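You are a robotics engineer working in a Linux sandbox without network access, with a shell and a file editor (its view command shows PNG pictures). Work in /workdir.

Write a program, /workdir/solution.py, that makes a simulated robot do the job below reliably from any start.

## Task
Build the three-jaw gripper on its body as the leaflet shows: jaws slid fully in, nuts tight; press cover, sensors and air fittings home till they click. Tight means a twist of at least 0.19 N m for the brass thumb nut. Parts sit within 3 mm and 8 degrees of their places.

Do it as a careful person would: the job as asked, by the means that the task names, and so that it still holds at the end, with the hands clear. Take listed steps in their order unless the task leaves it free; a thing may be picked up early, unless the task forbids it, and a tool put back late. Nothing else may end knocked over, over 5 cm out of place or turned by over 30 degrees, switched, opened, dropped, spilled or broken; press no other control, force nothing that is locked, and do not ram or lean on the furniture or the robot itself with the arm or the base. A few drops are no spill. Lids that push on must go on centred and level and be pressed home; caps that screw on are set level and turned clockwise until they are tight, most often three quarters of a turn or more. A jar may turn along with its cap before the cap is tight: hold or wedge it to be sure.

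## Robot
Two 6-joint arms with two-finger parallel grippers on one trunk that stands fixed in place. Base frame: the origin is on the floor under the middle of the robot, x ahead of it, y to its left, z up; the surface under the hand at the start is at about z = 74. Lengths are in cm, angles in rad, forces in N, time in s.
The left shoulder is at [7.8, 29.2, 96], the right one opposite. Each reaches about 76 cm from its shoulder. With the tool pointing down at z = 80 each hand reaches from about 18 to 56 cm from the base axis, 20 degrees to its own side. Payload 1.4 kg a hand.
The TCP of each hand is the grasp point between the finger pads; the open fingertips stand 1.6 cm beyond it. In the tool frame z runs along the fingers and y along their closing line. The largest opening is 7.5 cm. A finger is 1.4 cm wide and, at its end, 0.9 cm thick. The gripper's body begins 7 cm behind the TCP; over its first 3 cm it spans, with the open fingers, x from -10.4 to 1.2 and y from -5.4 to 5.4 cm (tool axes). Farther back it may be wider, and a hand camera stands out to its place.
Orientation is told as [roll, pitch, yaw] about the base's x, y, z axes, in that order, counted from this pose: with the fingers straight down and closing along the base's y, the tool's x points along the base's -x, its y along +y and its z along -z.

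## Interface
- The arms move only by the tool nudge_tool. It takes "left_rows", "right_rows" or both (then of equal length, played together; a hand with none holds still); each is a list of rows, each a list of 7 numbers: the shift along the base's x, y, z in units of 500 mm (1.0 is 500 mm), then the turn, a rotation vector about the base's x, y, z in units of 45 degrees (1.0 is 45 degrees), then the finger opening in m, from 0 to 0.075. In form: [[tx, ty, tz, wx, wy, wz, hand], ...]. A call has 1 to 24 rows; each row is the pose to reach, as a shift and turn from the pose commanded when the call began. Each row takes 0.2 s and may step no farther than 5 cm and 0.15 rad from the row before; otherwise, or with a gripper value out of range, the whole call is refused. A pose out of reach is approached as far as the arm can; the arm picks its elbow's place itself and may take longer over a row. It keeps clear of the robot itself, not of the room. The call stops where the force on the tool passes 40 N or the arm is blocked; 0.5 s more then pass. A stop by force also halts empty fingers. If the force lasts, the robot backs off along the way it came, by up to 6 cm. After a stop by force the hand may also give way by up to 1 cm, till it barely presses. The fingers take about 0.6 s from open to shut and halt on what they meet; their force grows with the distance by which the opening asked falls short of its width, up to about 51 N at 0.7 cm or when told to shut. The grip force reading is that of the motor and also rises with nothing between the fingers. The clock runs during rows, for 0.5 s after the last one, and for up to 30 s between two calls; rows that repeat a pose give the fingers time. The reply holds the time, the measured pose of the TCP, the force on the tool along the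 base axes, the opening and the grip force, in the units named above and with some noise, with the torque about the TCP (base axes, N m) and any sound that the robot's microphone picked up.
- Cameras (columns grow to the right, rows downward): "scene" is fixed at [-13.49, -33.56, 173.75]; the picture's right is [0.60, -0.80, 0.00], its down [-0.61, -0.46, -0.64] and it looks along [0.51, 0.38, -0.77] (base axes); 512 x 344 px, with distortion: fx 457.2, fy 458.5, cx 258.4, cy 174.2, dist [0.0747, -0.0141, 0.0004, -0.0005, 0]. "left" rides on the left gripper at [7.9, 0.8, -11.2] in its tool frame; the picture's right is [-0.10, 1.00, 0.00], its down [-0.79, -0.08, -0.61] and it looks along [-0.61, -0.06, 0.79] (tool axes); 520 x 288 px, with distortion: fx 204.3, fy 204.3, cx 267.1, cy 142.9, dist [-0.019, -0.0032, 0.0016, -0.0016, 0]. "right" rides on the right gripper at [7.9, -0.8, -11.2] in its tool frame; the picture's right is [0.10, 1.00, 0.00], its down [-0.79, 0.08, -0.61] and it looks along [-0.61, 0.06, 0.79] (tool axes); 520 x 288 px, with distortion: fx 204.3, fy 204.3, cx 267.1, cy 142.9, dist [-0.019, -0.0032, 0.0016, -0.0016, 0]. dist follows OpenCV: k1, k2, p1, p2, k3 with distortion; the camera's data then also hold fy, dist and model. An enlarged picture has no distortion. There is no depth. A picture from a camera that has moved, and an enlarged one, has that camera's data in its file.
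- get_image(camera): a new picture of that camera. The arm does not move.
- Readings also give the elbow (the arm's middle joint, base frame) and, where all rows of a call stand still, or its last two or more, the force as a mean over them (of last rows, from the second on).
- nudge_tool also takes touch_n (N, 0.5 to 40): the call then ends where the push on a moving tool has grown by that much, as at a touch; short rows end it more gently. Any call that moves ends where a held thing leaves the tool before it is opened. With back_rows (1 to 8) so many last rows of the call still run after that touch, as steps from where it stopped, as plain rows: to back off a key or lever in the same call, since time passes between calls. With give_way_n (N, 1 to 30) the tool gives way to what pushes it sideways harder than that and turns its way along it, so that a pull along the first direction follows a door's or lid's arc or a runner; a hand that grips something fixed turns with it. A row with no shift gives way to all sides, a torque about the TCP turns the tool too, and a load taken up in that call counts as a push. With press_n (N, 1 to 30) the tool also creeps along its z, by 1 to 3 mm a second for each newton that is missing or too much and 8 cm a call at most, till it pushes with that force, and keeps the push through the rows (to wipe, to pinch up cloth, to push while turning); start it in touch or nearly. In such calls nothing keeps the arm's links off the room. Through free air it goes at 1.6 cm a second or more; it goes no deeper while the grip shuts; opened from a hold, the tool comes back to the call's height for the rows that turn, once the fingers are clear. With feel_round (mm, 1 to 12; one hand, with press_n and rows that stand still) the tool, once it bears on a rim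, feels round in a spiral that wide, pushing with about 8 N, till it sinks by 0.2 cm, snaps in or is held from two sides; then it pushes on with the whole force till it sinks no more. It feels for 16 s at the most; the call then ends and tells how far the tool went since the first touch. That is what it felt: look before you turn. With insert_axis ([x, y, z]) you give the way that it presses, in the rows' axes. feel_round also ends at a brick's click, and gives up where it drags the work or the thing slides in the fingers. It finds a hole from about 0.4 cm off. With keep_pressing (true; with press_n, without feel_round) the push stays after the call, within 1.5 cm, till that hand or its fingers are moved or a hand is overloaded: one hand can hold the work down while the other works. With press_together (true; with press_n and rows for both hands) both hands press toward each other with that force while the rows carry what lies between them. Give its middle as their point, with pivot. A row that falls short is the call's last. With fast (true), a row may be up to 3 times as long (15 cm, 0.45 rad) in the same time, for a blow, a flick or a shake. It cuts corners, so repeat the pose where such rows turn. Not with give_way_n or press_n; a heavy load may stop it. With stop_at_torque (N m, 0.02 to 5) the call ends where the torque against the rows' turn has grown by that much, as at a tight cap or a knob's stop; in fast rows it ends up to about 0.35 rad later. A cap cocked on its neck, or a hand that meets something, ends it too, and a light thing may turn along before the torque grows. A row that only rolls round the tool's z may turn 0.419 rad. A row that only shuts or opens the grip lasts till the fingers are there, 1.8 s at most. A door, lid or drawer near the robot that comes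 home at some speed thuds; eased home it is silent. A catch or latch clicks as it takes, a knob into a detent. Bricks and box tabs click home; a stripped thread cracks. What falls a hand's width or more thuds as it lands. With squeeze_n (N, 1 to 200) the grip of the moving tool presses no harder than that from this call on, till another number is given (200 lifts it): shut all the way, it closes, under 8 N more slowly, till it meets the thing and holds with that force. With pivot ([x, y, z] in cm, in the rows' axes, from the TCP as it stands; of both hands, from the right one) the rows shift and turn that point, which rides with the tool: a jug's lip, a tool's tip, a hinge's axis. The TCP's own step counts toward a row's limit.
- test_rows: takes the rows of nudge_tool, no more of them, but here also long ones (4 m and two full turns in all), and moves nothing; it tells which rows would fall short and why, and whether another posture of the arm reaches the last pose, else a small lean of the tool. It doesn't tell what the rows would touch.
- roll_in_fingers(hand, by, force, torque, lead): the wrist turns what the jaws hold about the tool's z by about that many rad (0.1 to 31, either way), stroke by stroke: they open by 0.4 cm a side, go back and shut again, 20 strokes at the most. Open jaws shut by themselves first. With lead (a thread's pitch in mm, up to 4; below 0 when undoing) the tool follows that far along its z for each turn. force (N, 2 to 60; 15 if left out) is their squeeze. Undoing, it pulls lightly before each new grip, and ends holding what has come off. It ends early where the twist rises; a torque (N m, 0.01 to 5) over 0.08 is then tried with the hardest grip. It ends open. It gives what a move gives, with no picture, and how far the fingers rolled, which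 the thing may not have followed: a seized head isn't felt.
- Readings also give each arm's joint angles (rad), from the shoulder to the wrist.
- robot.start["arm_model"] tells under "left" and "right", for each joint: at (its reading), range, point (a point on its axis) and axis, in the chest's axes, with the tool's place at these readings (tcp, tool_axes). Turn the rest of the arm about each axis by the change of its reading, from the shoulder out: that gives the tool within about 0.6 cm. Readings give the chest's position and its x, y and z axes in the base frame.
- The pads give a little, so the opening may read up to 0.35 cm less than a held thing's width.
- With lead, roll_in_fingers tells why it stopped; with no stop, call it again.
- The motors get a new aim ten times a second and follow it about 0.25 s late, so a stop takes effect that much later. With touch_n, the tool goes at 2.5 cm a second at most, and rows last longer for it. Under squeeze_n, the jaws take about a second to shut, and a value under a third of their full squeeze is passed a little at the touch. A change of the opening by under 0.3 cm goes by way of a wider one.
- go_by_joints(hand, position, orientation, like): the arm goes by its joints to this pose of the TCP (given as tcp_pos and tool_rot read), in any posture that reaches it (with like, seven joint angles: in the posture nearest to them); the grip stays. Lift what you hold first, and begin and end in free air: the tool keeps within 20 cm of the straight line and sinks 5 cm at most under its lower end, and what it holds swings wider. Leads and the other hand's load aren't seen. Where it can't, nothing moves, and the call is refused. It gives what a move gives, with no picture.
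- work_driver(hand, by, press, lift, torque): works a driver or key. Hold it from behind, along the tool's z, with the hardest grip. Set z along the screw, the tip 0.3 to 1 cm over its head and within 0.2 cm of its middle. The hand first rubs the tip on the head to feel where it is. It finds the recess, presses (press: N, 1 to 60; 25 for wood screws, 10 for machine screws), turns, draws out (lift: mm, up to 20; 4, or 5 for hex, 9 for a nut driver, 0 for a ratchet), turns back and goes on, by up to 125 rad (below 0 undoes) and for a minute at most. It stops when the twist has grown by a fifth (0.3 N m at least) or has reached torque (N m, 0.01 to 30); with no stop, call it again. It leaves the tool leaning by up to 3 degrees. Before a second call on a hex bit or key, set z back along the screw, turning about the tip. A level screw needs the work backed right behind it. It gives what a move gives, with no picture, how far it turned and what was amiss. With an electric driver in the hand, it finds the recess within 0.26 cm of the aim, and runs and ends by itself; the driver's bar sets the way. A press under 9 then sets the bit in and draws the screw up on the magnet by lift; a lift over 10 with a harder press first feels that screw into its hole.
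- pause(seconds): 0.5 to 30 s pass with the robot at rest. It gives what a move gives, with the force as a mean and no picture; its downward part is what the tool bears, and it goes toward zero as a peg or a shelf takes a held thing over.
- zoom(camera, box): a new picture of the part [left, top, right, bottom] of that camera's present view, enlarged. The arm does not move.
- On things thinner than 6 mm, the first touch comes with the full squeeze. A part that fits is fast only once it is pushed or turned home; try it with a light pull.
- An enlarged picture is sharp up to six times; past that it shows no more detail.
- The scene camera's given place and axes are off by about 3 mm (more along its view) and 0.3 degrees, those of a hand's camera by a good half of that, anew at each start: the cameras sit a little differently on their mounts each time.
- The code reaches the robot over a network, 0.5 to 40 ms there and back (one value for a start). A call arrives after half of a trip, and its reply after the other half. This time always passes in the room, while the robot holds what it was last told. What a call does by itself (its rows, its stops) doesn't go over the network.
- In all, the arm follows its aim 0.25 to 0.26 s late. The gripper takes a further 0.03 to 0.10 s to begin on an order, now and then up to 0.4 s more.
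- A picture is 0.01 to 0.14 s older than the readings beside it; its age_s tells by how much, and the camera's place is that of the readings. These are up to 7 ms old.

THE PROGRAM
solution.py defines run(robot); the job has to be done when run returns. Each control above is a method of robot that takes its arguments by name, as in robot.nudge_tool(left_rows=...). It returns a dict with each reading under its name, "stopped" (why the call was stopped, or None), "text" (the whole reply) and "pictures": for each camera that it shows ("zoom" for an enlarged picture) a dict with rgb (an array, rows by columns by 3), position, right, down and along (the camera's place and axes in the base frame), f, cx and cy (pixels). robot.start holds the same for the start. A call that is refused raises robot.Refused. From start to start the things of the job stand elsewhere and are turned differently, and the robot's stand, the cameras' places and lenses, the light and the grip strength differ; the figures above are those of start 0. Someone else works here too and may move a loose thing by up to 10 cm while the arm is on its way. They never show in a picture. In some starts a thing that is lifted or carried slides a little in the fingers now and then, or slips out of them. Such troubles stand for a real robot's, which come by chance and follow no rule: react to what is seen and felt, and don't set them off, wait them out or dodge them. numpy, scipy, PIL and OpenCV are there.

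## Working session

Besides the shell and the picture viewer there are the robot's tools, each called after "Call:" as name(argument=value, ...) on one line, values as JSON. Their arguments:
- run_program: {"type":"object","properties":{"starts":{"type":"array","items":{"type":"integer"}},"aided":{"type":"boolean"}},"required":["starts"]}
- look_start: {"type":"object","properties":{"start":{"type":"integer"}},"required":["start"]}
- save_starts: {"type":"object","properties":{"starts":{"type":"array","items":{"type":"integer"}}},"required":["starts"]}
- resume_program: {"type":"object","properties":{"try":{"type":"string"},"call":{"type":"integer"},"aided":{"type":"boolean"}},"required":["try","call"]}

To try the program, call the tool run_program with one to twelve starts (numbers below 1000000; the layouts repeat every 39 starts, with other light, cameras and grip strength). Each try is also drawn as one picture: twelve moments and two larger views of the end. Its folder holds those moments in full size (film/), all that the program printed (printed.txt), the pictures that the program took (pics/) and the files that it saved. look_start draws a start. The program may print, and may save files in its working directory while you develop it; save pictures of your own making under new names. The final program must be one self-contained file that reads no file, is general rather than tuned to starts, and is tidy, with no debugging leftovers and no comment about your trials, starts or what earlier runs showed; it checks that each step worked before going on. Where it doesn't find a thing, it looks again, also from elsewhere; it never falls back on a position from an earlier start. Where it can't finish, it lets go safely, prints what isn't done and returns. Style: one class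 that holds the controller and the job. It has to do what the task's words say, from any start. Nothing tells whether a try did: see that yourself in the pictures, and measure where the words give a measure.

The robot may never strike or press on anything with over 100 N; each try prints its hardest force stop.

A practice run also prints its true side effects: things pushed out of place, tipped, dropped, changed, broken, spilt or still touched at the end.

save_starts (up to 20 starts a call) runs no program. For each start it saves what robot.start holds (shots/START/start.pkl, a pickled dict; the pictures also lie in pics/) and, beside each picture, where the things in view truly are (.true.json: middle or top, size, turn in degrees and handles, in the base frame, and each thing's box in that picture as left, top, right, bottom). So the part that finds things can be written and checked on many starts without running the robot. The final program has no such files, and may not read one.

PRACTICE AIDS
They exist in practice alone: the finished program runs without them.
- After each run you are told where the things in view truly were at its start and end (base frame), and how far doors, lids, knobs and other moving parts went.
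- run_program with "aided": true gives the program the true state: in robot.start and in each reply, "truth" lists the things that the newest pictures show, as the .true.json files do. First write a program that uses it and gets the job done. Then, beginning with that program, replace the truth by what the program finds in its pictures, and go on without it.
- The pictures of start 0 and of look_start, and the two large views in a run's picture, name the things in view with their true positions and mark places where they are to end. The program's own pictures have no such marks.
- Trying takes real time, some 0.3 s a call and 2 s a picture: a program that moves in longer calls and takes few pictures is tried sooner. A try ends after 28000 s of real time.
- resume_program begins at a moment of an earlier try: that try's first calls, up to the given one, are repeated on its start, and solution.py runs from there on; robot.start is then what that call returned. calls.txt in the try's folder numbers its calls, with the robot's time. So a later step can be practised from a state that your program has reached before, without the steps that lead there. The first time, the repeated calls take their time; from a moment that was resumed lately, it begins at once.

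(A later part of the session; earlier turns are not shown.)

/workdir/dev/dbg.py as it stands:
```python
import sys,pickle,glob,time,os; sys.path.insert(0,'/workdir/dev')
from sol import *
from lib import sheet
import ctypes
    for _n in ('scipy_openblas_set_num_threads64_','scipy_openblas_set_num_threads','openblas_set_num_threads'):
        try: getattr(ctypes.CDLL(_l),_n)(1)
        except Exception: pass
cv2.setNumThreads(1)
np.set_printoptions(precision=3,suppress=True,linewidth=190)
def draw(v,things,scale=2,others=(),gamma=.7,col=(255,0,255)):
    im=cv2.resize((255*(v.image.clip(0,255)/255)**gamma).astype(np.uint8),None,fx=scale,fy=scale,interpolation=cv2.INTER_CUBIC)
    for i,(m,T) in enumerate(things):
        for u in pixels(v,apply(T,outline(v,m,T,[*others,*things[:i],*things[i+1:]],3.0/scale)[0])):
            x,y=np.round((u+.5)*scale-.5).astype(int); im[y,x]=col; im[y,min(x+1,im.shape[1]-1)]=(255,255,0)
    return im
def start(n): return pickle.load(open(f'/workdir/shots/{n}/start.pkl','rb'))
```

```bash
cd /workdir; cat src/c_vision.py; cat dev/main.py | head -120
```

```text
# --------------------------------------------------------------------------------------------------- vision
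# A view has a camera pose T, a matrix K and an image. Things are pairs of a shape and its pose in the room.

TINTS = (("red", (1.0, 0.15)), ("orange", (0.58, -0.6)), ("orange", (0.52, -0.2)), ("brass", (0.14, -0.58)),
         ("green", (-0.95, -0.35)), ("blue", (-0.55, 0.85)))
FIELD = np.array([(1, 0, 2.0), (-1, 0, 2.0), (0, 1, 2.0), (0, -1, 2.0)])


def make_view(picture):
    K = np.array([[picture["f"], 0, picture["cx"]], [0, picture.get("fy", picture["f"]), picture["cy"]], [0, 0, 1.0]])
    rgb = np.ascontiguousarray(picture["rgb"])
    if "dist" in picture:
        maps = cv2.initUndistortRectifyMap(K, np.array(picture["dist"], float), None, K, rgb.shape[1::-1], cv2.CV_32F)
        rgb = cv2.remap(rgb, *maps, cv2.INTER_CUBIC, borderMode=cv2.BORDER_REPLICATE)
    axes = Rotation.from_matrix(np.array([picture["right"], picture["down"], picture["along"]]).T)
    return Rec(T=pose(picture["position"], axes.as_rotvec()), K=K, image=rgb.astype(np.float32),
               size=np.array(rgb.shape[1::-1]), covers=[])


def pixels(view, points):
    local = apply(inv(view.T), points)
    return local[..., :2] / np.maximum(local[..., 2:], 0.5) * view.K[(0, 1), (0, 1)] + view.K[:2, 2]


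def inside(view, uv, margin=0):
    return ((uv >= margin) & (uv <= view.size - 1 - margin)).all(-1)


def ground(view, uv, height):
    """Where the ray through a pixel meets this height."""
    ray = (uv - view.K[:2, 2]) / view.K[(0, 1), (0, 1)] @ view.T[:3, :2].T + view.T[:3, 2]
    return view.T[:3, 3] + ray * (height - view.T[2, 3]) / np.minimum(ray[..., 2:], -1e-3)


def facing(view, shape, T):
    eye = apply(inv(T), view.T[:3, 3])
    return (shape.normals * (eye - shape.points[shape.faces[:, 0]])).sum(1) > 0


def hidden(view, points, things):
    """Which of the points lie behind one of the things."""
    camera, out = inv(view.T), np.zeros(len(points), bool)
    if not len(points):
        return out
    local = apply(camera, points)
    rays, slopes = unit(local), local[:, :2] / np.maximum(local[:, 2:], 0.5)
    local, low, high = (local - 0.04 * rays).astype(np.float32), slopes.min(0), slopes.max(0)
    for shape, T in things:
        middle = apply(camera @ T, shape.middle)
        near = np.flatnonzero(middle @ middle - (rays @ middle) ** 2 < shape.radius ** 2)
        if len(near):
            corners = apply(camera @ T, shape.points)[shape.faces[facing(view, shape, T)]]
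            xy, z = corners[..., :2], corners[..., 2:]
            beside = ((xy < low * z).all(1) | (xy > high * z).all(1)).any(1) | (z > local[:, 2].max()).all((1, 2))
            corners = corners[~beside]
            weights = inv(corners[np.abs(np.linalg.det(corners)) > 1e-7]).astype(np.float32)
            a, b, c = [local[near] @ weights[:, :, k].T for k in range(3)]
            out[near] |= ((a > 0) & (b > 0) & (c > 0) & (a + b + c > 1)).any(1)
    return out


def in_sight(view, points, things, margin=0):
    """The share of the points that the view shows."""
    return (inside(view, pixels(view, points), margin) & ~hidden(view, points, [*view.covers, *things])).mean()


def outline(view, shape, T, others=(), step=4.0, creases=True):
    """Points along the shape's edges that the view shows, with the edges' normals in the picture."""
    front = facing(view, shape, T)[shape.sides]
    edges = shape.edges[(front[:, 0] != front[:, 1]) | (shape.crease & front.all(1) & creases)]
    edges = edges[(apply(inv(view.T) @ T, shape.points)[edges, 2] > 1).all(1)]
    along = np.diff(pixels(view, apply(T, shape.points))[edges], axis=1)[:, 0]
    lengths = np.minimum(norm(along, axis=1), 1500)
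    marks = np.arange(step / 2, lengths.sum(), step)
    k = np.searchsorted(np.cumsum(lengths), marks)
    rest = ((np.cumsum(lengths)[k] - marks) / lengths[k])[:, None]
    points = shape.points[edges[k, 0]] * rest + shape.points[edges[k, 1]] * (1 - rest)
    shown = inside(view, pixels(view, apply(T, points)), 3)
    shown[shown] = ~hidden(view, apply(T, points[shown]), [(shape, T), *view.covers, *others])
    return points[shown], unit(along[k[shown]])[:, ::-1] * (-1, 1)


def nearest_edges(view, uv, normals, reach):
    """How far along each normal the picture has an edge, and how clear that is."""
    steps = np.arange(-reach - 1, reach + 1.01, 0.5)
    profile = 0
    for aside in (-1.5, 0, 1.5):
        at = ((uv + aside * normals[:, ::-1] * (1, -1))[:, None] + steps[:, None] * normals[:, None]).astype(np.float32)
        profile = profile + cv2.remap(view.image, at[..., 0], at[..., 1], cv2.INTER_CUBIC,
                                      borderMode=cv2.BORDER_REPLICATE) / 3
    slope = norm(profile[:, 2:] - profile[:, :-2], axis=2)
    slope *= np.sqrt(120 / (10 + np.clip(profile.mean((1, 2)), 20, 110)))[:, None]
    steps, before, peak, after = steps[2:-2], slope[:, :-2], slope[:, 1:-1], slope[:, 2:]
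    score = ((peak >= before) & (peak > after)) * peak / (peak + 25) * np.exp(-0.5 * (steps / (0.6 * reach)) ** 2)
    best = np.arange(len(uv)), score.argmax(1)
    before, peak, after, found = before[best], peak[best], after[best], score[best] > 0
    offset = steps[best[1]] + 0.25 * (before - after) / np.minimum(before - 2 * peak + after, -1e-6)
    return offset * found, peak ** 2 / (peak ** 2 + 10 ** 2) * found


def track(view, shape, T, sigma, others=(), reaches=(8, 5, 3, 2), step=4.0, prior=None, creases=True):
    """Fits the shape's edges to the picture. Sigma tells how far it may shift and turn from the prior pose.

    Returns the pose and the share of its edges that the picture bears out."""
    prior, stiffness = T if prior is None else prior, np.diag(np.array(sigma, float) ** -2)
    focal, support = view.K[(0, 1), (0, 1)], 0.0
    for reach in reaches:
        points, normals = outline(view, shape, T, others, step, creases)
        if len(points) < 10:
            return T, 0.0
        uv = pixels(view, apply(T, points))
        offset, clear = nearest_edges(view, uv, normals, reach)
        aim, scale = uv + offset[:, None] * normals, max(0.3 * reach, 0.5)
        for _ in range(4):
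            to_camera = inv(view.T) @ T
            uv = pixels(view, apply(T, points))
            miss = ((aim - uv) * normals).sum(1)
            slope = np.c_[normals * focal, -(normals * (uv - view.K[:2, 2])).sum(1)] / apply(to_camera, points)[:, 2:]
            slope = slope @ to_camera[:3, :3]
            J = np.c_[slope, np.cross(points, slope)]
            weighted = J.T * clear / (1 + (miss / scale) ** 2) ** 2 / (4 * scale ** 2)
            change = np.linalg.solve(weighted @ J + stiffness, weighted @ miss - stiffness @ twist(inv(prior) @ T))
            T = T @ pose(change[:3], change[3:])
        support = float((clear * (np.abs(miss) < 1)).mean())
    return T, support


def polish(view, shape, T, sigma, others=(), prior=None):
    """Fits again from poses nearer, farther and turned, as far as sigma allows, and keeps the best fit."""
    ray = T[:3, :3].T @ unit(apply(T, shape.middle) - view.T[:3, 3])
    best = track(view, shape, T, sigma, others, (4, 3, 2), 3, prior)
    for size in (1.0, 0.5):
        turn = size * np.minimum(sigma[3:], 0.12) * (np.array(sigma[3:]) > 0.045)
        changes = [pose(size * min(np.abs(ray) @ sigma[:3], 0.35) * ray), pose(turn=turn)][:1 + turn.any()]
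        for change in (C for change in changes for C in (change, inv(change))):
            middle = pose(shape.middle)
            fit = track(view, shape, best[0] @ middle @ change @ inv(middle), sigma, others, (5, 3, 2, 2), 3, prior)
            best = max(best, fit, key=lambda f: f[1])
    return best


def edge_maps(view, shrink):
    """The edge strength of the shrunk picture for eight directions of the normal."""
    image = cv2.resize(view.image, None, fx=1 / shrink, fy=1 / shrink, interpolation=cv2.INTER_AREA)
    image = cv2.GaussianBlur(image, (0, 0), 0.7)
    gx, gy = [cv2.Sobel(image, cv2.CV_32F, *order, scale=0.25) for order in ((1, 0), (0, 1))]
    xx, xy, yy = (gx * gx).sum(2), (gx * gy).sum(2), (gy * gy).sum(2)
    strength, angle = (xx + yy) / (xx + yy + 15 ** 2), np.arctan2(2 * xy, xx - yy) / 2
    return np.array([strength * np.cos(angle - k * np.pi / 8) ** 8 for k in range(8)], np.float32)


def direction_bins(normals):
    return np.round(np.arctan2(normals[:, 1], normals[:, 0]) / (np.pi / 8)).astype(int) % 8


def shifted(view, T, point, shift):
    """The pose moved square to the view, so that a point of it moves by this many pixels."""
    local = apply(inv(view.T) @ T, point)
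    return pose(view.T[:3, :2] @ (shift * local[2] / view.K[(0, 1), (0, 1)])) @ T


def slide(view, shape, guesses, reach, others=(), shrink=2, keep=3):
    """The guessed poses that match the picture best once they are slid over it, best first."""
    margin = int(reach / shrink)
    maps = np.pad(edge_maps(view, shrink), ((0, 0), (margin, margin + 1), (margin, margin + 1)), constant_values=0.08)
    found = []
    for T in guesses:
        points, normals = outline(view, shape, T, others, 2.5 * shrink)
        if len(points) >= 10:
            x, y = np.round((pixels(view, apply(T, points)) + 0.5) / shrink - 0.5).astype(int).T
            match = sum(maps[k, j:j + 2 * margin + 1, i:i + 2 * margin + 1]
                        for k, i, j in zip(direction_bins(normals), x, y)) / (len(points) + 10)
            _, best, _, at = cv2.minMaxLoc(match)
            found.append((best, shifted(view, T, points.mean(0), (np.array(at) - margin) * shrink)))
    return [T for _, T in sorted(found, key=lambda f: -f[0])[:keep]]


def sweep(view, shape, xs, ys, yaws, others=(), keep=4):
    """The upright poses on the table at which the shape's edges match the picture best."""
    maps, found = edge_maps(view, 2), []
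    for x in np.array_split(xs, 2):
        for y in np.array_split(ys, 3):
            places = np.stack(np.meshgrid(x, y, [TABLE]), -1).reshape(-1, 3)
            for yaw in yaws:
                points, normals = outline(view, shape, pose(places.mean(0), yaw * UP), others, 4)
                if len(points) >= 30:
                    some = slice(None, None, len(points) // 150 + 1)
                    uv = pixels(view, places[:, None] + apply(about(2, yaw), points[some]))
                    i, j = np.moveaxis(np.clip(uv // 2, 0, view.size // 2 - 1).astype(int), -1, 0)
                    match = np.where(inside(view, uv), maps[direction_bins(normals[some]), j, i], 0.1).mean(1)
                    found.append((match.max(), pose(places[match.argmax()], yaw * UP)))
    return [T for _, T in sorted(found, key=lambda f: -f[0])[:keep]]


def clipped(polygon):
    """The part of a polygon, in a camera's frame, that lies in front of the camera."""
    for side in FIELD:
        kept = []
        for a, b in zip(polygon, np.roll(polygon, -1, 0)):
            u, v = a @ side, b @ side
            kept += [a] * int(u > 0) + [a + (b - a) * u / (u - v + 1e-12)] * int(u * v < 0)
        polygon = np.reshape(kept, (-1, 3))
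    return polygon


def paint(view, things, colours=None, corner=(0, 0), size=None, shrink=1.0):
    """A mask of the things' faces, or of those in these colours, for the picture or a shrunk part of it."""
    def project(local):
        uv = local[..., :2] / np.maximum(local[..., 2:], 1e-3) * view.K[(0, 1), (0, 1)] + view.K[:2, 2]
        return np.round(((uv - corner + 0.5) / shrink - 0.5) * 8).astype(np.int32)

    mask = np.zeros((view.size if size is None else size)[::-1], np.uint8)
    for shape, T in things:
        to_camera = inv(view.T) @ T
        triangles = apply(to_camera, shape.points)[shape.faces]
        within = triangles @ FIELD.T > 0
        shown = np.flatnonzero(facing(view, shape, T) & within.any(1).all(1))
        whole, corners = within.all((1, 2)), project(triangles)
        values = np.isin(shape.colours, shape.colours if colours is None else colours).astype(int).tolist()
        far = norm(apply(to_camera, shape.centres[shown]), axis=1) - 6 * (shape.colours[shown] == "print")
        for k in shown[np.argsort(-far)]:
            polygon = corners[k] if whole[k] else project(clipped(triangles[k]))
            if len(polygon):
                cv2.fillConvexPoly(mask, polygon, values[k], shift=3)
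    return mask


def grown(mask, by):
    return cv2.dilate(mask, cv2.getStructuringElement(cv2.MORPH_ELLIPSE, (2 * int(by) + 1,) * 2))


def tones(view):
    """Red and blue against green, and the brightness, all as logarithms."""
    red, green, blue = np.moveaxis(np.log(np.maximum(cv2.GaussianBlur(view.image, (0, 0), 0.7), 0) + 8), -1, 0)
    return np.stack([red - green, blue - green, green], -1)


def colour_maps(view, table):
    """For each colour, how much each pixel looks like it beside the table's tone."""
    tone = tones(view) - table
    maps = {}
    for name, tint in TINTS:
        share = tone[..., :2] @ tint / np.dot(tint, tint)
        aside = np.abs(tone[..., :2] @ (tint[1], -tint[0])) / np.dot(tint, tint) / (0.04 + 0.2 * np.abs(share))
        maps[name] = np.maximum(np.clip(share / 0.25 - 1.1, 0, 1) * np.clip(2 - aside, 0, 1), maps.get(name, 0))
    glare = maps["brass"] * (tone[..., 0] > 0.28) * (tone[..., 2] > -0.7)  # orange with its red cut off
    maps["orange"], maps["brass"] = np.maximum(maps["orange"], glare), maps["brass"] - glare
    cool = tone[..., 1] - 0.3 * tone[..., 0] + 0.15 * np.clip(-tone[..., 2] - 0.7, 0, 0.7)
    maps["grey"] = (np.clip(cool / 0.08 - 1, 0, 1) * np.clip(4 - cool / 0.14, 0, 1)
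                    * np.clip(3 - np.abs(tone[..., 0] + 0.08) / 0.07, 0, 1))
    return {name: m.astype(np.float32) for name, m in maps.items()}


import sys; sys.path.insert(0,'/workdir/dev')
from harness import *
def run(robot):
    s=Dbg(robot)
    try: s.work()
    except Exception: traceback.print_exc(file=sys.stdout)
    s.close()
```

```bash
cd /workdir; for r in 232 188 221 192; do echo == $r; grep -n -E "INJECT drop jaw|_done jaw|TROUBLE|STEP DONE jaw" runs/049_start$r/log.txt | head -24; done; cat dev/harness.py
```

```text
== 232
100:[159 166s] TROUBLE the piston has slipped out of the fingers
109:[173 179s] TROUBLE the piston is not in its place
144:[229 245s] INJECT drop jaw [44.979 26.583 81.599]
145:[234 251s] TROUBLE the jaw has slipped out of the fingers
149:[242 257s] v/103_done jaw 0.26 [-0.018  0.116 -0.035  0.007  0.003  0.015]
151:[245 261s] v/105_done jaw 0.389 [ 1.227  0.067  0.002  0.024 -0.006 -0.006]
154:[249 265s] TROUBLE the jaw has been moved
157:[256 270s] v/109_done jaw 0.287 [-0.003  0.112 -0.012  0.002  0.003  0.014]
159:[259 274s] v/111_done jaw 0.368 [ 1.247  0.068  0.023  0.023 -0.003 -0.017]
164:[266 282s] TROUBLE the jaw has been moved
168:[274 290s] v/117_done jaw 0.247 [-0.032  0.109 -0.059  0.02   0.009  0.021]
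170:[277 293s] v/119_done jaw 0.39 [ 0.049  0.076  0.055  0.027  0.005 -0.007]
194:[313 339s] v/133_done jaw 0.742 [-0.007 -0.005 -0.082 -0.005  0.01  -0.006]
217:[348 384s] v/147_done jaw 0.753 [ 0.006 -0.062 -0.134  0.01   0.012  0.002]
219:[348 384s] STEP DONE jaw
251:[403 461s] TROUBLE the block has slipped out of the fingers
256:[411 468s] TROUBLE a jaw is not seen well
261:[419 474s] TROUBLE a jaw is not seen well
265:[426 479s] TROUBLE a jaw is not seen well
269:[433 485s] TROUBLE a jaw is not seen well
273:[440 491s] TROUBLE a jaw is not seen well
277:[447 497s] TROUBLE a jaw is not seen well
281:[454 503s] TROUBLE a jaw is not seen well
285:[461 509s] TROUBLE a jaw is not seen well
== 188
130:[221 244s] TROUBLE the piston has slipped out of the fingers
139:[240 276s] TROUBLE the piston is not in its place
173:[297 342s] INJECT drop jaw [ 40.325 -16.672  81.007]
174:[302 349s] TROUBLE the jaw has slipped out of the fingers
177:[309 355s] v/121_done jaw 0.402 [-0.01  -0.043  0.007 -0.01   0.004  0.005]
199:[345 404s] v/134_done jaw 0.735 [ 0.011 -0.041 -0.167  0.014  0.014  0.022]
223:[381 454s] v/146_done jaw 0.682 [ 0.037 -0.034 -0.116  0.002  0.024 -0.009]
225:[381 454s] STEP DONE jaw
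260:[438 531s] TROUBLE the block has slipped out of the fingers
276:[453 546s] TROUBLE the block is not in its place
347:[550 662s] TROUBLE a jaw is not seen well
361:[570 689s] TROUBLE a jaw is not seen well
371:[583 706s] TROUBLE a jaw is not seen well
378:[593 718s] TROUBLE a jaw is not seen well
389:[606 735s] TROUBLE a jaw is not seen well
399:[619 752s] TROUBLE a jaw is not seen well
406:[629 764s] TROUBLE a jaw is not seen well
414:[640 776s] TROUBLE a jaw is not seen well
424:[653 794s] TROUBLE a jaw is not seen well
431:[663 805s] TROUBLE a jaw is not seen well
441:[676 821s] TROUBLE a jaw is not seen well
451:[689 838s] TROUBLE a jaw is not seen well
458:[699 849s] TROUBLE a jaw is not seen well
468:[712 865s] TROUBLE a jaw is not seen well
== 221
95:[139 142s] TROUBLE the right arm was stopped: stopped in row 7 (right hand): the held thing left the tool; the commanded pose is now the measured one
109:[169 174s] TROUBLE the piston has slipped out of the fingers
117:[182 186s] TROUBLE the piston is not in its place
132:[202 200s] TROUBLE the piston is no longer where it was
149:[230 228s] TROUBLE the piston has slipped out of the fingers
155:[231 229s] TROUBLE in recovery the right arm was stopped: stopped in row 1 (right hand): the held thing left the tool; the commanded pose is now the measured one
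200:[298 303s] INJECT drop jaw [40.721  8.766 81.844]
201:[303 310s] TROUBLE the jaw has slipped out of the fingers
204:[312 324s] v/133_done jaw 0.16 [-0.033 -0.009 -0.012 -0.006 -0.002  0.02 ]
206:[315 328s] v/135_done jaw 0.209 [-0.012  0.064 -0.025 -0.011  0.015  0.023]
208:[318 331s] v/137_done jaw 0.178 [-0.024  0.012 -0.045 -0.005  0.007 -0.009]
209:[318 331s] TROUBLE the jaw is not in its place
232:[357 375s] v/152_done jaw 0.766 [-0.032 -0.02  -0.017  0.004  0.028  0.009]
256:[394 421s] v/164_done jaw 0.505 [ 0.296  0.036 -0.013  0.002  0.001  0.016]
266:[409 438s] v/170_done jaw 0.823 [-0.038  0.026 -0.012 -0.014  0.002  0.007]
310:[477 556s] TROUBLE the jaw does not enter its slot
335:[522 616s] v/200_done jaw 0.671 [ 0.013  0.001 -0.086 -0.02   0.009  0.01 ]
337:[522 616s] STEP DONE jaw
370:[579 690s] TROUBLE the block has slipped out of the fingers
382:[594 711s] TROUBLE the block is not in its place
412:[637 764s] TROUBLE the block cannot be gripped as planned
418:[647 774s] TROUBLE the block cannot be gripped as planned
555:[860 1057s] TROUBLE the sleeve has slipped out of the fingers
567:[874 1072s] TROUBLE the sleeve is not in its place
== 192
95:[150 156s] TROUBLE the piston has slipped out of the fingers
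103:[163 168s] TROUBLE the piston is not in its place
141:[223 239s] INJECT drop jaw [34.001 -2.274 81.292]
142:[228 246s] TROUBLE the jaw has slipped out of the fingers
145:[237 259s] v/098_done jaw 0.193 [ 0.768  0.027 -0.007  0.006  0.     0.004]
147:[240 262s] v/100_done jaw 0.234 [-0.052  0.06  -0.047 -0.01   0.003  0.024]
149:[243 266s] v/102_done jaw 0.188 [-0.004 -0.014  0.027 -0.011 -0.007  0.014]
150:[243 266s] TROUBLE the jaw is not in its place
175:[284 318s] v/116_done jaw 0.708 [ 0.021  0.015 -0.077 -0.005  0.005 -0.028]
198:[319 364s] v/128_done jaw 0.866 [-0.048 -0.018 -0.168  0.021  0.003  0.007]
240:[390 458s] v/152_done jaw 0.77 [ 0.097  0.037 -0.1    0.01  -0.009  0.012]
242:[390 458s] STEP DONE jaw
276:[444 531s] TROUBLE the block has slipped out of the fingers
289:[458 547s] TROUBLE the block is not in its place
414:[638 770s] TROUBLE the sleeve has slipped out of the fingers
427:[653 784s] TROUBLE the sleeve is not in its place
514:[775 927s] TROUBLE the nut has slipped out of the fingers
525:[788 942s] TROUBLE the nut is not in its place
959:[1503 2138s] TROUBLE the fitting has slipped out of the fingers
968:[1517 2150s] TROUBLE the fitting is not in its place
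import sys; sys.path.insert(0,'/workdir/dev')
from dbg import *
import sol,traceback
class Counting:
    def __init__(s,r): s._r=r; s.n=0; s.start=r.start; s.Refused=r.Refused
    def __getattr__(s,k):
        f=getattr(s._r,k)
        def g(**kw):
            s.n+=1; r=f(**kw); s.last=(k,kw); return r
        return g
class Dbg(Assembly):
    def __init__(s,robot):
        os.makedirs('v',exist_ok=True); s.k=0; s.f=open('log.txt','w',buffering=1); s.moves=[]; s.t0=time.time(); c=Counting(robot); c.start={**c.start,'pictures':c.start['pictures'] if len(c.start.get('pictures',{}))==3 else start(0)['pictures']}; super().__init__(c)
    def log(s,*a): print(f"[{s.robot.n} {s.reply.get('t',0):.0f}s]",*[np.round(x,3) if isinstance(x,(np.ndarray,float)) else x for x in a],file=s.f)
    def show(s,view,tag,things,*a):
        things=[t for t in things if t[1] is not None]; s.k+=1; name=f'v/{s.k:03d}_{tag}'
        cv2.imwrite(name+'.jpg',draw(view,things,1.0 if 0 else 2)[...,::-1],[1,88]); s.log(name,*a)
        d=dict(view.__dict__); d['image']=cv2.imencode('.png',view.image.astype(np.uint8))[1]; d['covers']=[(-2*m.points[0,1],T) for m,T in view.covers[:1]]
        pickle.dump((d,[T for _,T in things],dict(body=s.body,leaflet=s.leaflet,built=[(p.kind.name,p.T) for p in s.built])),open(name+'.pkl','wb'))
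    def play(s,arm,joints,**kw):
        q0=arm.q
        try: super().play(arm,joints,**kw)
        finally:
            s.moves.append((arm.hand,q0,np.array(joints),arm.q,arm.force,arm.torque,s.robot.n))
            if s.reply.get('heard'): s.log('HEARD',s.reply['heard'])
    def recover(s,t):
        if not isinstance(t,Trouble): s.log('TROUBLE BUG',''.join(traceback.format_exception(t))[-900:])
        super().recover(t)
    def checkpoint(s,tag):
        K={k.name:k for k in KINDS}; d={k:v for k,v in s.__dict__.items() if k not in('robot','f','moves','t0','reply')}
        pickle.dump(d,open(f'cp_{tag}.pkl','wb')); s.log('CHECKPOINT',tag)
    def restore(s,f):
        K={k.name:k for k in KINDS}; d=pickle.load(open(glob.glob('/workdir/runs/'+f)[0],'rb')); rep=s.reply; s.__dict__.update(d)
        s.loose=[Rec(**p.__dict__) for p in s.loose]; s.built=[Rec(**p.__dict__) for p in s.built]
        for p in s.loose+s.built+[a.held for a in s.arms if a.held]: p.kind=K[p.kind.name]
        for p in s.built:
            if hasattr(p,'goal'): p.goal=Rec(**p.goal.__dict__); p.goal.kind=p.kind
        if hasattr(s,'g'): s.g=Rec(**s.g.__dict__); s.g.kind=K[s.g.kind.name]
        for a in s.arms: a.__dict__.setdefault('load',np.zeros(6)); a.__dict__.setdefault('shunned',[])
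        s.note(rep)
    def close(s):
        pickle.dump((s.moves,[(a.sights,a.mount,a.offsets) for a in s.arms],s.body),open('moves.pkl','wb')); print('real',round(time.time()-s.t0),'cpu',round(time.process_time()))
def loadview(f):
    d,Ts,w=pickle.load(open(f,'rb')); d['image']=cv2.imdecode(d['image'],1).astype(np.float32); d['covers']=[(fingers(round(x,2)),T) for x,T in d['covers']]; return Rec(**d),Ts,Rec(**w)
```

```bash
cd /workdir; cat src/f_map.py
```

```text
    # ---- keeping track of the loose parts

    def colours(self, view):
        tone = table_tone(view, self.things())
        if tone is not None:
            self.table[view.name] = tone
        return colour_maps(view, self.table.get(view.name, np.array([0.08, -0.25, 4.9])))

    def inspect(self, arm, colour, place, expected=None):
        """Enlarges a place and tells which part of this colour is there, as this camera has it, or None.

        A part that is expected there may be told by its edges alone."""
        view = self.look(arm, place[None], 3.6 if colour in ("grey", "orange", "blue") else 2.6)
        things = self.things(expected)
        likeness, known = self.colours(view)[colour], open_ground(view, colour, things)
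        near = sorted(blobs(view, likeness * known, 0.6), key=lambda blob: norm(blob[1] - place))[:2]
        found = [identify(view, likeness, known, colour, uv, 0.3 * span, self.floor, things)
                 for uv, spot, span in near if norm(spot - place) < 4.5]
        alike = paint(view, [(p.kind.shape, p.T) for p in self.built], [colour])
        found = [part for part in found if part and part.score > (0.33 if colour == "grey" or part.rest else 0.27)
                 and in_sight(view, apply(part.T, part.kind.shape.points), things) > (0.45 if part.rest else 0.12)
                 and alike[paint(view, [(part.kind.shape, part.T)], [colour]) > 0].mean() < 0.4
                 and distance(apply(part.T, part.kind.shape.middle)[None, None], [(BODY, self.body)])[0] > -0.2]
        if expected and not any(part.kind is expected.kind for part in found):
            T, support = follow(view, expected, 0.3, things)
            self.log("by edges", expected.kind.name, support)
            if support > 0.62 and in_sight(view, apply(T, expected.kind.shape.points), things) > 0.4:
                found.append(Rec(kind=expected.kind, T=T, rest=-1, score=support))
        found = [part for part in found if expected and part.kind is expected.kind] or found
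        self.show(view, "inspect", [(p.kind.shape, p.T) for p in found], [(p.kind.name, p.rest, round(p.score, 2)) for p in found])
        return min(found, key=lambda part: norm(part.T[:2, 3] - place[:2]), default=None)

    def enter(self, part):
        """Puts a part on the list of loose ones, in place of any that it overlaps."""
        middle = apply(part.T, part.kind.shape.middle)
        same = [p for p in self.loose if norm((apply(p.T, p.kind.shape.middle) - middle)[:2])
                < (1.9 if p.kind.colour == part.kind.colour else 0.8)]
        self.loose = [p for p in self.loose if p not in same] + [part]
        return part

    def scan(self, arm):
        """Takes a wide picture, drops the parts that are gone and looks closely at what is new."""
        view = self.look(arm)
        maps = self.colours(view)
        for part in list(self.loose):
            shape, colour = part.kind.shape, part.kind.colour
            mine = paint(view, [(shape, part.T)], [colour]) > 0
            others = paint(view, view.covers + self.things(part)) > 0
            if mine.sum() > 60 and inside(view, pixels(view, apply(part.T, shape.points))).all():
                if others[mine].mean() < 0.2 and maps[colour][mine & ~others].mean() < 0.12:
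                    self.loose.remove(part)
        for colour, likeness in maps.items():
            known = open_ground(view, colour, self.things())
            known *= 1 - grown(paint(view, [(p.kind.shape, p.T) for p in self.loose
                                            if colour in p.kind.shape.colours]), 5)
            for _, place, _ in blobs(view, likeness * known, 2.5 if colour == "grey" else 0.8):
                if norm(place[:2] - view.T[:2, 3]) < 1.7 * (view.T[2, 3] - TABLE) + 4:
                    part = self.inspect(arm, colour, place)
                    if part:
                        self.enter(part)
        self.show(view, "scan", [(p.kind.shape, p.T) for p in self.loose], len(self.loose))

    def missing(self, kind):
        return kind.count - sum(part.kind is kind for part in self.built + self.loose)

    def survey(self, kinds, shift=0.0):
        """Looks over the table, place by place, till none of these kinds is missing."""
        x = self.body[0, 3] + shift
        places = [(-14, 12), (10, 12), (-14, 36), (8, 36), (-22, 24), (18, 26), (-4, 48)]
        for arm in sorted(self.arms, key=lambda a: a.parked):
            side = np.sign(arm.base[1])
            for dx, y in places:
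                if not any(self.missing(kind) > 0 for kind in kinds):
                    return
                poses, joints = self.viewpoints(arm, np.array([max(x + dx, 24), side * (y + shift), TABLE]), 31,
                                                (-0.4, -0.2, 0, 0.2, 0.4, 0.6))
                if len(poses) and self.visit(arm, poses[np.argmin(0.5 * np.abs(joints[:, 5]) - poses[:, 2, 0])]):
                    self.scan(arm)

    def mark_field(self):
        """Notes the area that the things stand in. Only there is the table known to be."""
        corners = [apply(T, shape.points)[:, :2] for shape, T in self.things() if shape is not STAND]
        self.field = cv2.convexHull(np.vstack(corners).astype(np.float32))

    # ---- planning grips

    def grips(self, kind):
        """Poses of the tool in the part's frame, with the widths to pinch and how little each is liked."""
        poses, widths, dislike = [], [], []
        for point, width, turns, pitches in kind.holds:
            turns = turns or ([0.0] if kind.axial else np.arange(0, 2 * np.pi, np.pi / 12))
            for pitch in np.radians(pitches):
                these = tool_at(np.array(point), leaning(np.array(turns), pitch), PAD)
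                these = these[distance(apply(these, hand_points(width + 0.4)), [(kind.shape, np.eye(4))]) > -0.12]
                poses += list(these)
                widths += [width] * len(these)
                dislike += [min(2.5 * (pitch - 0.25) ** 2, 2.5 + 0.2 * abs(pitch))] * len(these)
        return Rec(poses=np.array(poses), widths=np.array(widths), dislike=np.array(dislike))

    def options(self, kind, grips, places, spare, part=None, now=None, slack=0.0):
        """For each arm and grip, the cost and the tool's pose of the best way to hold the part at its places.

        The first place is where the fingers open or shut, the others lie on the way there. It costs to come near
        other things or the end of the arm's reach, and to have something between the camera and the part."""
        things, loose = self.things(part), [(p.kind.shape, p.T) for p in self.loose if p is not part]
        spins = about(2, np.radians(np.arange(0, 360, 360 if not kind.axial else 10 if len(grips.poses) > 1 else 2)))
        poses = np.array(places)[:, None, None] @ spins[None, None] @ grips.poses[None, :, None]
        level = np.abs(poses[0, ..., 2, 1]) < 0.3
        reach = np.array([backward(arm, poses)[1].min(0) for arm in self.arms]) + slack / 5
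        tried = level & (reach.max(0) > 0.08) & (apply(poses[0], CAMERA)[..., 2] > TABLE + 1.5)
        room, berth, sight = np.full((3, *tried.shape), -1.0)
        for width in np.unique(grips.widths):
            these = tried & (grips.widths == width)[:, None]
            if these.any():
                gaps = [self.clearance(None, P[these], width + spare, things, 1.5) for P in poses]
                room[these] = slack + np.min(gaps, 0)
                hand = hand_points(round(width + spare, 1))
                berth[these] = np.min([distance(apply(P[these], hand), loose, 2.5) for P in poses[[0, -2]]], 0)
                pad, eye = apply(poses[0][these], PAD)[:, None], apply(poses[0][these], CAMERA)[:, None]
                rays = [pad + np.linspace(0.14, 0.8, 10)[:, None] * (eye + up * UP - pad) for up in (0, 5)]
                sight[these] = distance(np.hstack(rays), things, 1.0)
        cost = (0.15 / np.maximum(room, 0.02) + 0.8 / np.maximum(berth, 0.2) - 0.3 + 5 * poses[0, ..., 2, 1] ** 2
                + 2 * np.clip(0.6 - sight, 0, 1) + 0.08 / np.maximum(reach - 0.05, 0.01)
                + np.where((room > 0.02) & (reach > 0.08), 0, np.inf))
        for k, arm in enumerate(self.arms):
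            for X in arm.shunned:
                apart = norm((poses[0] - X)[..., :3, 3], axis=2) / 6 + norm((poses[0] - X)[..., :3, :3], axis=(2, 3))
                cost[k] += 4 * np.maximum(1 - apart, 0)
        if now:
            cost += 0.2 * norm(poses[0, ..., :3, :3] - now.take[:3, :3], axis=(2, 3))
            cost[[arm is not now.arm for arm in self.arms]] += 1
        best = cost.argmin(2)
        return cost.min(2), poses[0][np.arange(len(grips.poses)), best]

    def spots(self, kind, rests, but=None, falls=((0.0, 0.0),)):
        """Free places on the table where a part can be set down in these rests, to be gripped anew.

        Where the hand cannot get low enough, the part is let go from a height and at a tilt out of falls."""
        places = np.array([(x, y, TABLE + 1) for x in range(24, 60, 2) for y in range(-36, 37, 2)
                           if cv2.pointPolygonTest(self.field, (x, y), True) > -0.5])
        merit = np.minimum(distance(places[:, None], self.things(but), 9.0), 0.7 * (places[:, 0] - 17))
        far = np.array([norm(places[:, :2] - base[:2], axis=1) for base in ARM_BASE.values()])
        both = merit - 0.4 * np.maximum(far.max(0) - 46, 0)
        chosen = {both.argmax(), np.where(norm(places - places[both.argmax()], axis=1) > 8, both, -99).argmax()}
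        chosen |= {(merit - 0.2 * np.abs(reach - 40)).argmax() for reach in far}
        spots = []
        for place, rest, (height, share) in product([places[k] for k in chosen if merit[k] > 4], rests, falls):
            for yaw in [0] if kind.axial and abs(rest[2, 2]) > 0.99 and not share else np.arange(8) * np.pi / 4:
                T = pose((*(place - apply(about(2, yaw) @ rest, kind.shape.middle))[:2], TABLE), yaw * UP)
                spots += [Rec(kind=kind, seat=None, T=T @ rest, way=rise(T @ release),
                              price=2 * height + 4 * share + (rest[2, 2] < 0.99))
                          for release in releases(kind, rest, height, share)]
        return spots

    def plan(self, parts, goals, now=None):
        """The first leg of the cheapest way to bring one of the parts to one of the goals, or None.

        If one grip won't do, the way leads over free spots. With `now`, the plan under way, its pose is preferred."""
        kind, but = parts[0].kind, parts[0]
        grips = self.grips(kind)
        slack = 0.15 if now else 0.0
        takes = [self.options(kind, grips, rise(part.T), 1.2, part, now, slack) for part in parts]
        if not any(np.isfinite(cost).any() for cost, _ in takes):
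            return None
        ends = [Rec(goal=goal, put=self.options(kind, grips, goal.way, 0.9, but if now else None, None, slack),
                    onward=goal.price) for goal in goals]
        upright, fallen, regrips = kind.rests[:1], kind.rests[1:], {}
        for rests, falls, enough in (([], [], 4), (upright, [(0, 0)], 12),
                                     (upright, [(1, 0), (1, 0.35), (0.8, 0.7)], 15),
                                     (fallen, [(0, 0), (1, 0)], 25), (fallen, [(1, 0.55)], 0)):
            for spot in self.spots(kind, rests, but, falls):
                put, key = self.options(kind, grips, spot.way, 1.2, but), spot.T.tobytes()
                if np.isfinite(put[0]).any():
                    regrips[key] = regrips.get(key) or self.options(kind, grips, rise(spot.T), 1.2, but)
                    ends.append(Rec(goal=spot, put=put, take=regrips[key], onward=np.inf))
            for _ in range(4):
                onward = np.min([end.put[0] + end.onward for end in ends], 0) + grips.dislike
                for end in ends[len(goals):]:
                    end.onward = (end.take[0] + onward).min() + end.goal.price + 2.5
            cost = np.array([[take[0] + end.put[0] + grips.dislike + end.onward for end in ends] for take in takes])
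            if now or cost.min() < enough:
                break
        p, e, a, g = np.unravel_index(cost.argmin(), cost.shape)
        if np.isfinite(cost.min()):
            return Rec(cost=cost.min(), arm=self.arms[a], part=parts[p], goal=ends[e].goal, width=grips.widths[g],
                       take=takes[p][1][a, g], put=ends[e].put[1][a, g])
        return None

    # ---- taking

    def vantage(self, arm, part, hover, used):
        """The hovering pose, or else another, from which the camera looks down on all of the part. Poses near the
        used ones are avoided."""
        middle, whole = apply(part.T, part.kind.shape.middle), self.cameras[arm.hand]
        points = (apply(part.T, part.kind.shape.points) - middle) * 1.2 + middle
        points, things = points[::len(points) // 40 + 1], self.things(part)
        others = [X for away, aside in ((19, 0), (23, 0), (23, 7 * np.sign(40 - middle[0])), (30, 0))
                  for X in self.viewpoints(arm, middle + (aside, 0, 0), away, (-0.4, -0.1, 0.2, 0.45, 0.7))[0]]

        def merit(X):
            view = Rec(T=X @ arm.mount, K=whole.K, size=whole.size, covers=[(fingers(round(arm.opening, 1)), X)])
            shown, ray = in_sight(view, points, things, 12), unit(view.T[:3, 3] - middle)
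            alike = max([norm(ray - unit(apply(P, CAMERA) - middle)) < 0.35 for P in used], default=0)
            return (min(shown, 0.85) - 1.5 * max(0.66 - ray[2], ray[2] - 0.96, 0) - 0.4 * alike + 0.08 * (X is hover)
                    - 0.02 * norm(X[:3, :3] - hover[:3, :3]) - 0.012 * max(norm(view.T[:3, 3] - middle) - 23, 0))

        return max([hover, *others], key=merit)

    def find_again(self, arm, part, hover):
        """Looks at a listed part from close by, from up to three sides. Returns it as it lies now."""
        kind, used = part.kind, []
        for _ in range(3):
            used.append(self.vantage(arm, part, hover, used))
            if not self.visit(arm, used[-1]):
                continue
            self.scan(arm)
            near = [(norm(apply(p.T, kind.shape.middle) - apply(part.T, kind.shape.middle)), p)
                    for p in self.loose if p.kind is kind]
            away, listed = min(near, key=lambda pair: pair[0], default=(np.inf, None))
            if away < 12:
                part = listed
                self.loose.remove(listed)
            seen = self.inspect(arm, kind.colour, apply(part.T, kind.shape.middle), part)
            if seen and self.enter(seen).kind is kind:
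                for other in [p for p in self.loose if p is not seen and norm(p.T[:2, 3] - seen.T[:2, 3]) < 7]:
                    again = self.inspect(arm, other.kind.colour, apply(other.T, other.kind.shape.middle), other)
                    if again and again.kind is other.kind and norm(again.T[:3, 3] - other.T[:3, 3]) < 1.5:
                        other.T = again.T
                return seen
        raise Trouble(f"the {kind.name} is no longer where it was")

    def over(self, plan, gap):
        """The plan's gripping pose, lifted till the fingers' pads are this far over the part."""
        top = apply(plan.part.T, plan.part.kind.shape.points)[:, 2].max()
        return lift(max(gap, top + gap - apply(plan.take, PAD)[2])) @ plan.take

    def approach(self, plan):
        """Looks at the plan's part again and brings the hand over it. Returns the plan that then holds."""
        for _ in range(3):
            arm, kind = plan.arm, plan.part.kind
            self.grip(arm, plan.width + 1.2)
            part = self.find_again(arm, plan.part, self.over(plan, 4.0))
            plan = self.plan([part], [plan.goal], plan)
            if plan is None:
                raise Trouble(f"the {kind.name} cannot be gripped as planned")
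            if plan.arm is arm:
                room = self.clearance(None, np.array(rise(plan.take)), plan.width + 1.2, self.things(part)).min()
                arm.opening, hover = min(plan.width + np.clip(0.6 + room, 1.2, 2.2), 7.5), self.over(plan, 4.0)
                away = twist(inv(arm.tool) @ hover)
                (self.move if norm(away[:3]) < 3.5 and norm(away[3:]) < 0.5 else self.travel)(arm, hover)
                if self.reaches(arm, plan.take):
                    return plan
                arm.shunned.append(plan.take)
                raise Trouble(f"the robot's stand is in the way to the {kind.name}")
        raise Trouble(f"no steady view of the {kind.name}")

    def refit(self, arm, part, slack):
        """The pose of a part that lies between or before the open fingers, as the hand's camera now has it."""
        view = self.look(arm, apply(part.T, part.kind.shape.points), 0.5)
        T, support = follow(view, part, slack, self.things(part))
        self.show(view, "between", [(part.kind.shape, T)], support, T[:3, 3] - part.T[:3, 3], twist(inv(part.T) @ T)[3:])
        if support < 0.3:
            self.loose = [p for p in self.loose if p is not part]
            raise Trouble(f"the {part.kind.name} has been moved")
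        return T

    def close_on(self, plan):
        """Comes down round the plan's part, aiming anew on the way, and shuts the fingers on it."""
        arm, part, kind = plan.arm, plan.part, plan.part.kind
        pinch = apply(inv(part.T) @ plan.take, PAD)
        self.move(arm, self.over(plan, 1.3), speed=6)
        part.T = self.refit(arm, part, 0.3)
        aim = tool_at(apply(part.T, pinch), plan.take, PAD)
        aside = pose((aim[:3, 3] - plan.take[:3, 3]) * (1, 1, 0))
        tips = apply(aim, hand_points(round(arm.opening, 1)))[:, 2].min() - TABLE
        clear = lift(0.4 - tips) @ aim if tips < 0.05 else aim  # the fingertips are not to be shaken on the table
        self.move(arm, aside @ forward(arm, arm.aim), lift(0.5) @ clear, speed=5)
        self.reach(arm, clear)
        if clear is not aim:
            self.move(arm, aim, speed=1.5)
        held = inv(arm.tool) @ self.refit(arm, part, 0.1)
        self.pinch(arm, plan.width, kind)
        held = pose((0, -apply(held, pinch)[1], 0)) @ righted(held, pinch, held[:3, 2] * (1, 0, 1))
        arm.held = Rec(kind=kind, T=held, width=plan.width, pinch=pinch, doubt=0.0)

    def pinch(self, arm, width, kind):
        self.grip(arm, 0, 2, squeeze_n=200)
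        self.log("gripped", kind.name, arm.hand, arm.width, width, "pitch", np.degrees(np.arcsin(-arm.tool[2, 0])))
        if not -0.45 < arm.width - width < 0.2:
            raise Trouble(f"the fingers did not close on the {kind.name}")

    def take(self, plan):
        """Grips the plan's part and lifts it. Returns the plan that it came to."""
        try:
            plan = self.approach(plan)
            self.close_on(plan)
        except self.faults:
            plan.arm.shunned.append(plan.take)
            raise
        self.loose.remove(plan.part)
        self.move(plan.arm, lift(5) @ plan.take)
        return plan

    def still_held(self, arm):
        if arm.held and arm.width < min(arm.held.width - 0.45, 0.5 * arm.held.width):
            arm.held = None
        return arm.held is not None

    def check_grip(self, arm):
        name = arm.held.kind.name
        if not self.still_held(arm):
            raise Trouble(f"the {name} has slipped out of the fingers")

    def measure_held(self, arm):
        """Finds the part between the fingers afresh, searching more widely where it is not found as it was.

        It counts as tilted in them only where that fits clearly better."""
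        self.check_grip(arm)
        held = arm.held
        grip = pose(held.pinch, np.arctan2(-held.T[1, 0], held.T[1, 1]) * UP)
        shape, last = mesh(placed(held.kind.shape.solids, inv(grip))), arm.tool @ held.T @ grip
        firm, free = np.array([(0.2, 0.1, 0.2, 0.003, 0.004, 0.06), (0.3, 0.15, 0.3, 0.01, 0.08, 0.1)])
        others, found = self.things(), []

        def merit(fit):
            return fit[1] - (abs((inv(arm.tool) @ fit[0])[1, 3]) > 0.4)

        for margin, drops, tilts, spins in ((0.6, [0], (0, -0.12, 0.12), [0]),
                                            (1.6, [0], np.arange(-0.75, 0.8, 0.15), (0, -0.3, 0.3)),
                                            (2.8, (0.8, 1.6, 2.4, 3.2), np.arange(-0.4, 0.5, 0.2), [0])):
            view = self.look(arm, apply(last, shape.points), margin)
            view.covers = view.covers[:1]
            turned = [lift(-drop) @ last @ about(1, tilt) @ about(2, spin)
                      for drop, tilt, spin in product(drops, tilts, spins if held.kind is JAW else [0])]
            reach = 30 if any(drops) else 50 + 40 * margin
            guesses = slide(view, shape, turned, reach, others, keep=int(2 + 2 * margin))
            fits = [track(view, shape, T, free, others, (10, 7, 4, 3, 2)) for T in [last] + guesses]
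            tilted = polish(view, shape, max(fits, key=merit)[0], free, others)
            slid = righted(tilted[0], np.zeros(3), last[:3, 2])
            straight = max([polish(view, shape, T, firm, others) for T in (last, slid)], key=merit)
            found.append(tilted if merit(tilted) > merit(straight) + 0.06 else straight)
            T, _ = best = max(found, key=merit)
            self.show(view, "held", [(shape, found[-1][0])], found[-1][1], tilted[1], twist(inv(last) @ found[-1][0]), (inv(arm.tool) @ found[-1][0])[:3, 3])
            if merit(best) > (0.48 if norm(T[:3, 3] - last[:3, 3]) < 0.6 else 0.7):
                break
        if merit(best) < 0.33:
            held.doubt = 3.2
            raise Trouble(f"the {held.kind.name} is not recognised in the fingers")
        held.T = inv(arm.tool) @ T @ inv(grip)
        if norm(apply(held.T, held.pinch) - PAD) > 1.3:
            held.doubt = 0.8
            raise Trouble(f"the {held.kind.name} has slid in the fingers")

    def holding_at(self, arm, place):
        """The tool's pose that brings the held part to a place; a round part keeps its turn."""
        now = forward(arm, arm.aim) @ arm.held.T
        if arm.held.kind.axial:
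            place = pose(place[:3, 3] - now[:3, 3]) @ righted(now, np.zeros(3), place[:3, 2])
        return place @ inv(arm.held.T)

    def carry(self, arm, *places, **options):
        poses = [self.holding_at(arm, place) for place in places]
        if backward(arm, np.array(poses))[1].min() < 0.01:
            raise Trouble(f"the {arm.held.kind.name} is held so that its place is out of reach")
        self.move(arm, *poses, **options)
        self.check_grip(arm)

    def off(self, arm, place, point=(0, 0, 0)):
        """How far a point of the held part is from where it is to be, along the place's axes."""
        return apply(inv(place) @ arm.tool @ arm.held.T, np.array(point, float)) - point

    def bring(self, arm, goals):
        """Carries the held part to just over the goal that suits its grip best. Returns that goal."""
        held, k = arm.held, self.arms.index(arm)
        grip = Rec(poses=inv(held.T)[None], widths=np.array([held.width]))
        ways = [(*[x[k, 0] for x in self.options(held.kind, grip, goal.way, 0.7, slack=0.2)], goal) for goal in goals]
        cost, put, goal = min(ways, key=lambda way: way[0] + way[2].price, default=(np.inf, None, None))
        self.log("bring", cost, goal and goal.way[0][:3, 3])
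        if not np.isfinite(cost):
            raise Trouble(f"the {held.kind.name} is held so that it cannot be put in")
        self.travel(arm, goal.way[-1] @ inv(goal.way[0]) @ put)
        return goal

    def relax(self, arm):
        """Aims the joints where they are, so that the hand no longer pushes on anything."""
        self.move(arm, arm.tool)

    def let_go(self, arm, spare=0.9, away=4.5):
        """Opens the fingers and lifts the hand off."""
        width, arm.held = arm.held.width if arm.held else arm.width, None
        self.grip(arm, width + spare, 2)
        self.move(arm, lift(away / 2) @ arm.tool, raised(arm, arm.tool, away), speed=5)

    def set_down(self, arm, spot):
        self.scan(arm)
        if distance(apply(spot.way[0], spot.kind.shape.points)[None], self.things())[0] < 1.5:
            raise Trouble("something has been put on the free spot")
        doubt = arm.held.doubt
        self.settle(arm, self.holding_at(arm, lift(0.7 + doubt) @ spot.way[0]))
        for depth in np.arange(0.3 - doubt, 1.2, 0.4):
            self.carry(arm, lift(-depth) @ spot.way[0], speed=1.5)
            self.log("set down", (arm.tool @ arm.held.T)[:3, 3] - spot.way[0][:3, 3], arm.force)
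            if (arm.tool @ arm.held.T)[2, 3] - spot.way[0][2, 3] > 0.35 + 0.1 * doubt - depth:
                break
        self.relax(arm)
        self.enter(Rec(kind=spot.kind, T=spot.T))
        self.let_go(arm, 1.2)

    def drag(self, part, start, shift):
        """Sets one open fingertip down at a point on or beside a part, and draws it along. Returns the arm."""
        leans = np.ravel(np.array([0.2, 0.45, 0.7, 0.95, 1.15])[:, None] * (1, -1))
        turns = (about(2, np.arange(24) * np.pi / 12)[:, None] @ about(0, leans) @ DOWN).reshape(-1, 4, 4)
        across = turns[:, :3, 1]
        poses = pose(start - apply(turns, TIP) + 4.2 * np.sign(across[:, 2:]) * across) @ turns
        way = pose([(*share * shift[:2], height) for share, height in ((0, 5), (0, 1), (0.5, 1), (1, 1), (1, 5))])
        room = np.min([self.clearance(None, P @ poses, 7.5, self.things(part)) for P in way], 0)
        reach = np.array([backward(arm, way[:, None] @ poses)[1].min(0) for arm in self.arms])
        merit = np.minimum(np.minimum(room - 0.2, 10 * (reach - 0.1)), 1.5) * (1 + np.abs(across @ unit(shift)))
        a, k = np.unravel_index(merit.argmax(), merit.shape)
        self.log("drag", part.kind.name, start, shift, a, room[k], reach[a, k], across[k])
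        if merit[a, k] <= 0:
            raise Trouble(f"the {part.kind.name} is out of the fingers' reach")
        arm = self.arms[a]
        arm.opening = 7.5
        self.travel(arm, lift(4) @ poses[k])
        self.settle(arm, lift(2) @ poses[k])
        X = pose(apply(self.refit(arm, part, 0.3) - part.T, part.kind.shape.middle) * (1, 1, 0)) @ poses[k]
        self.settle(arm, lift(1.4) @ X, 0.7)
        for P in (X, pose(shift) @ X):
            self.move(arm, P, speed=2, force=-2 * UP)
            self.log("dragged", arm.tool[:3, 3] - P[:3, 3], arm.force)
        self.move(arm, lift(1.5) @ arm.tool, lift(5) @ arm.tool, speed=4)
        return arm

    def pull_clear(self, part):
        """Drags a part that cannot be gripped where it is toward the arms and away from other things."""
        shape, middle = part.kind.shape, apply(part.T, part.kind.shape.middle)
        arm = min(self.arms, key=lambda arm: norm(middle - arm.base))
        part = self.find_again(arm, part, arm.home)
        points, middle = apply(part.T, shape.points), apply(part.T, shape.middle)
        ways = apply(about(2, np.arange(24) * np.pi / 12), (1.0, 0, 0))
        starts = middle - ways * (((middle - points) @ ways.T).max(0) + 0.7)[:, None]
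        starts[:, 2], things = min(points[:, 2].max(), points[:, 2].min() + 1.4), self.things(part)
        rooms = np.array([distance(points + (far * ways + 0.5 * UP)[:, None], things, 4.0) for far in (0, 1.5, 3, 6)])
        blocked = (rooms.min(0) < min(rooms[0, 0] - 0.1, 0.5)) | (distance(starts[:, None], things) < 0.9)
        far = np.min([norm((middle + 6 * ways - base)[:, :2], axis=1) for base in ARM_BASE.values()], 0)
        outside = [min(cv2.pointPolygonTest(self.field, end[:2].tolist(), True), 0) for end in middle + 6 * ways]
        k = np.argmax(rooms[-1] - np.maximum(far - 58, 0) - 10 * blocked + outside)
        arm = self.drag(part, starts[k], 6.5 * ways[k])
        part.T = pose(6 * ways[k]) @ part.T
        self.find_again(arm, part, arm.tool)
        return arm

    def show(self, *a):
        pass

    def log(self, *a):
        pass
```

```bash
cd /workdir; python3 dev/v.py 3 0.6 'runs/049_start232/v/105_done*.jpg' 'runs/049_start232/v/119_done*.jpg' 'runs/049_start188/v/121_done*.jpg' 'runs/049_start221/v/164_done*.jpg' 'runs/049_start221/v/152_done*.jpg' 'runs/049_start192/v/098_done*.jpg' 2>&1 | tail -3; cat dev/v.py
```

```text
  File "/workdir/dev/lib.py", line 43, in sheet
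    h=max(i.shape[0] for i in ims); w=max(i.shape[1] for i in ims)
ValueError: max() iterable argument is empty
import sys,glob,cv2,numpy as np; sys.path.insert(0,'/workdir/dev')
from lib import sheet
# v.py cols scale pattern...
fs=[f for p in sys.argv[3:] for f in sorted(glob.glob('/workdir/runs/'+p)) if f[-3:] in('jpg','png')]; ims=[]
for f in fs:
    im=cv2.imread(f)[...,::-1].copy(); im=cv2.resize(im,(1040,int(1040*im.shape[0]/im.shape[1]))); cv2.putText(im,f.split('/')[3][4:].replace('start','s')+' '+f.split('/')[-1][:-4],(8,36),0,1.2,(0,255,255),3); ims.append(im)
sheet(ims,int(sys.argv[1]),'/workdir/tmp/m.png',float(sys.argv[2])); print(len(ims))
```

```bash
cd /workdir; python3 dev/v.py 3 0.55 '049_start232/v/105_done*.jpg' '049_start232/v/119_done*.jpg' '049_start188/v/121_done*.jpg' '049_start221/v/164_done*.jpg' '049_start221/v/152_done*.jpg' '049_start192/v/098_done*.jpg' 2>&1 | tail -3
```

```text
6
```

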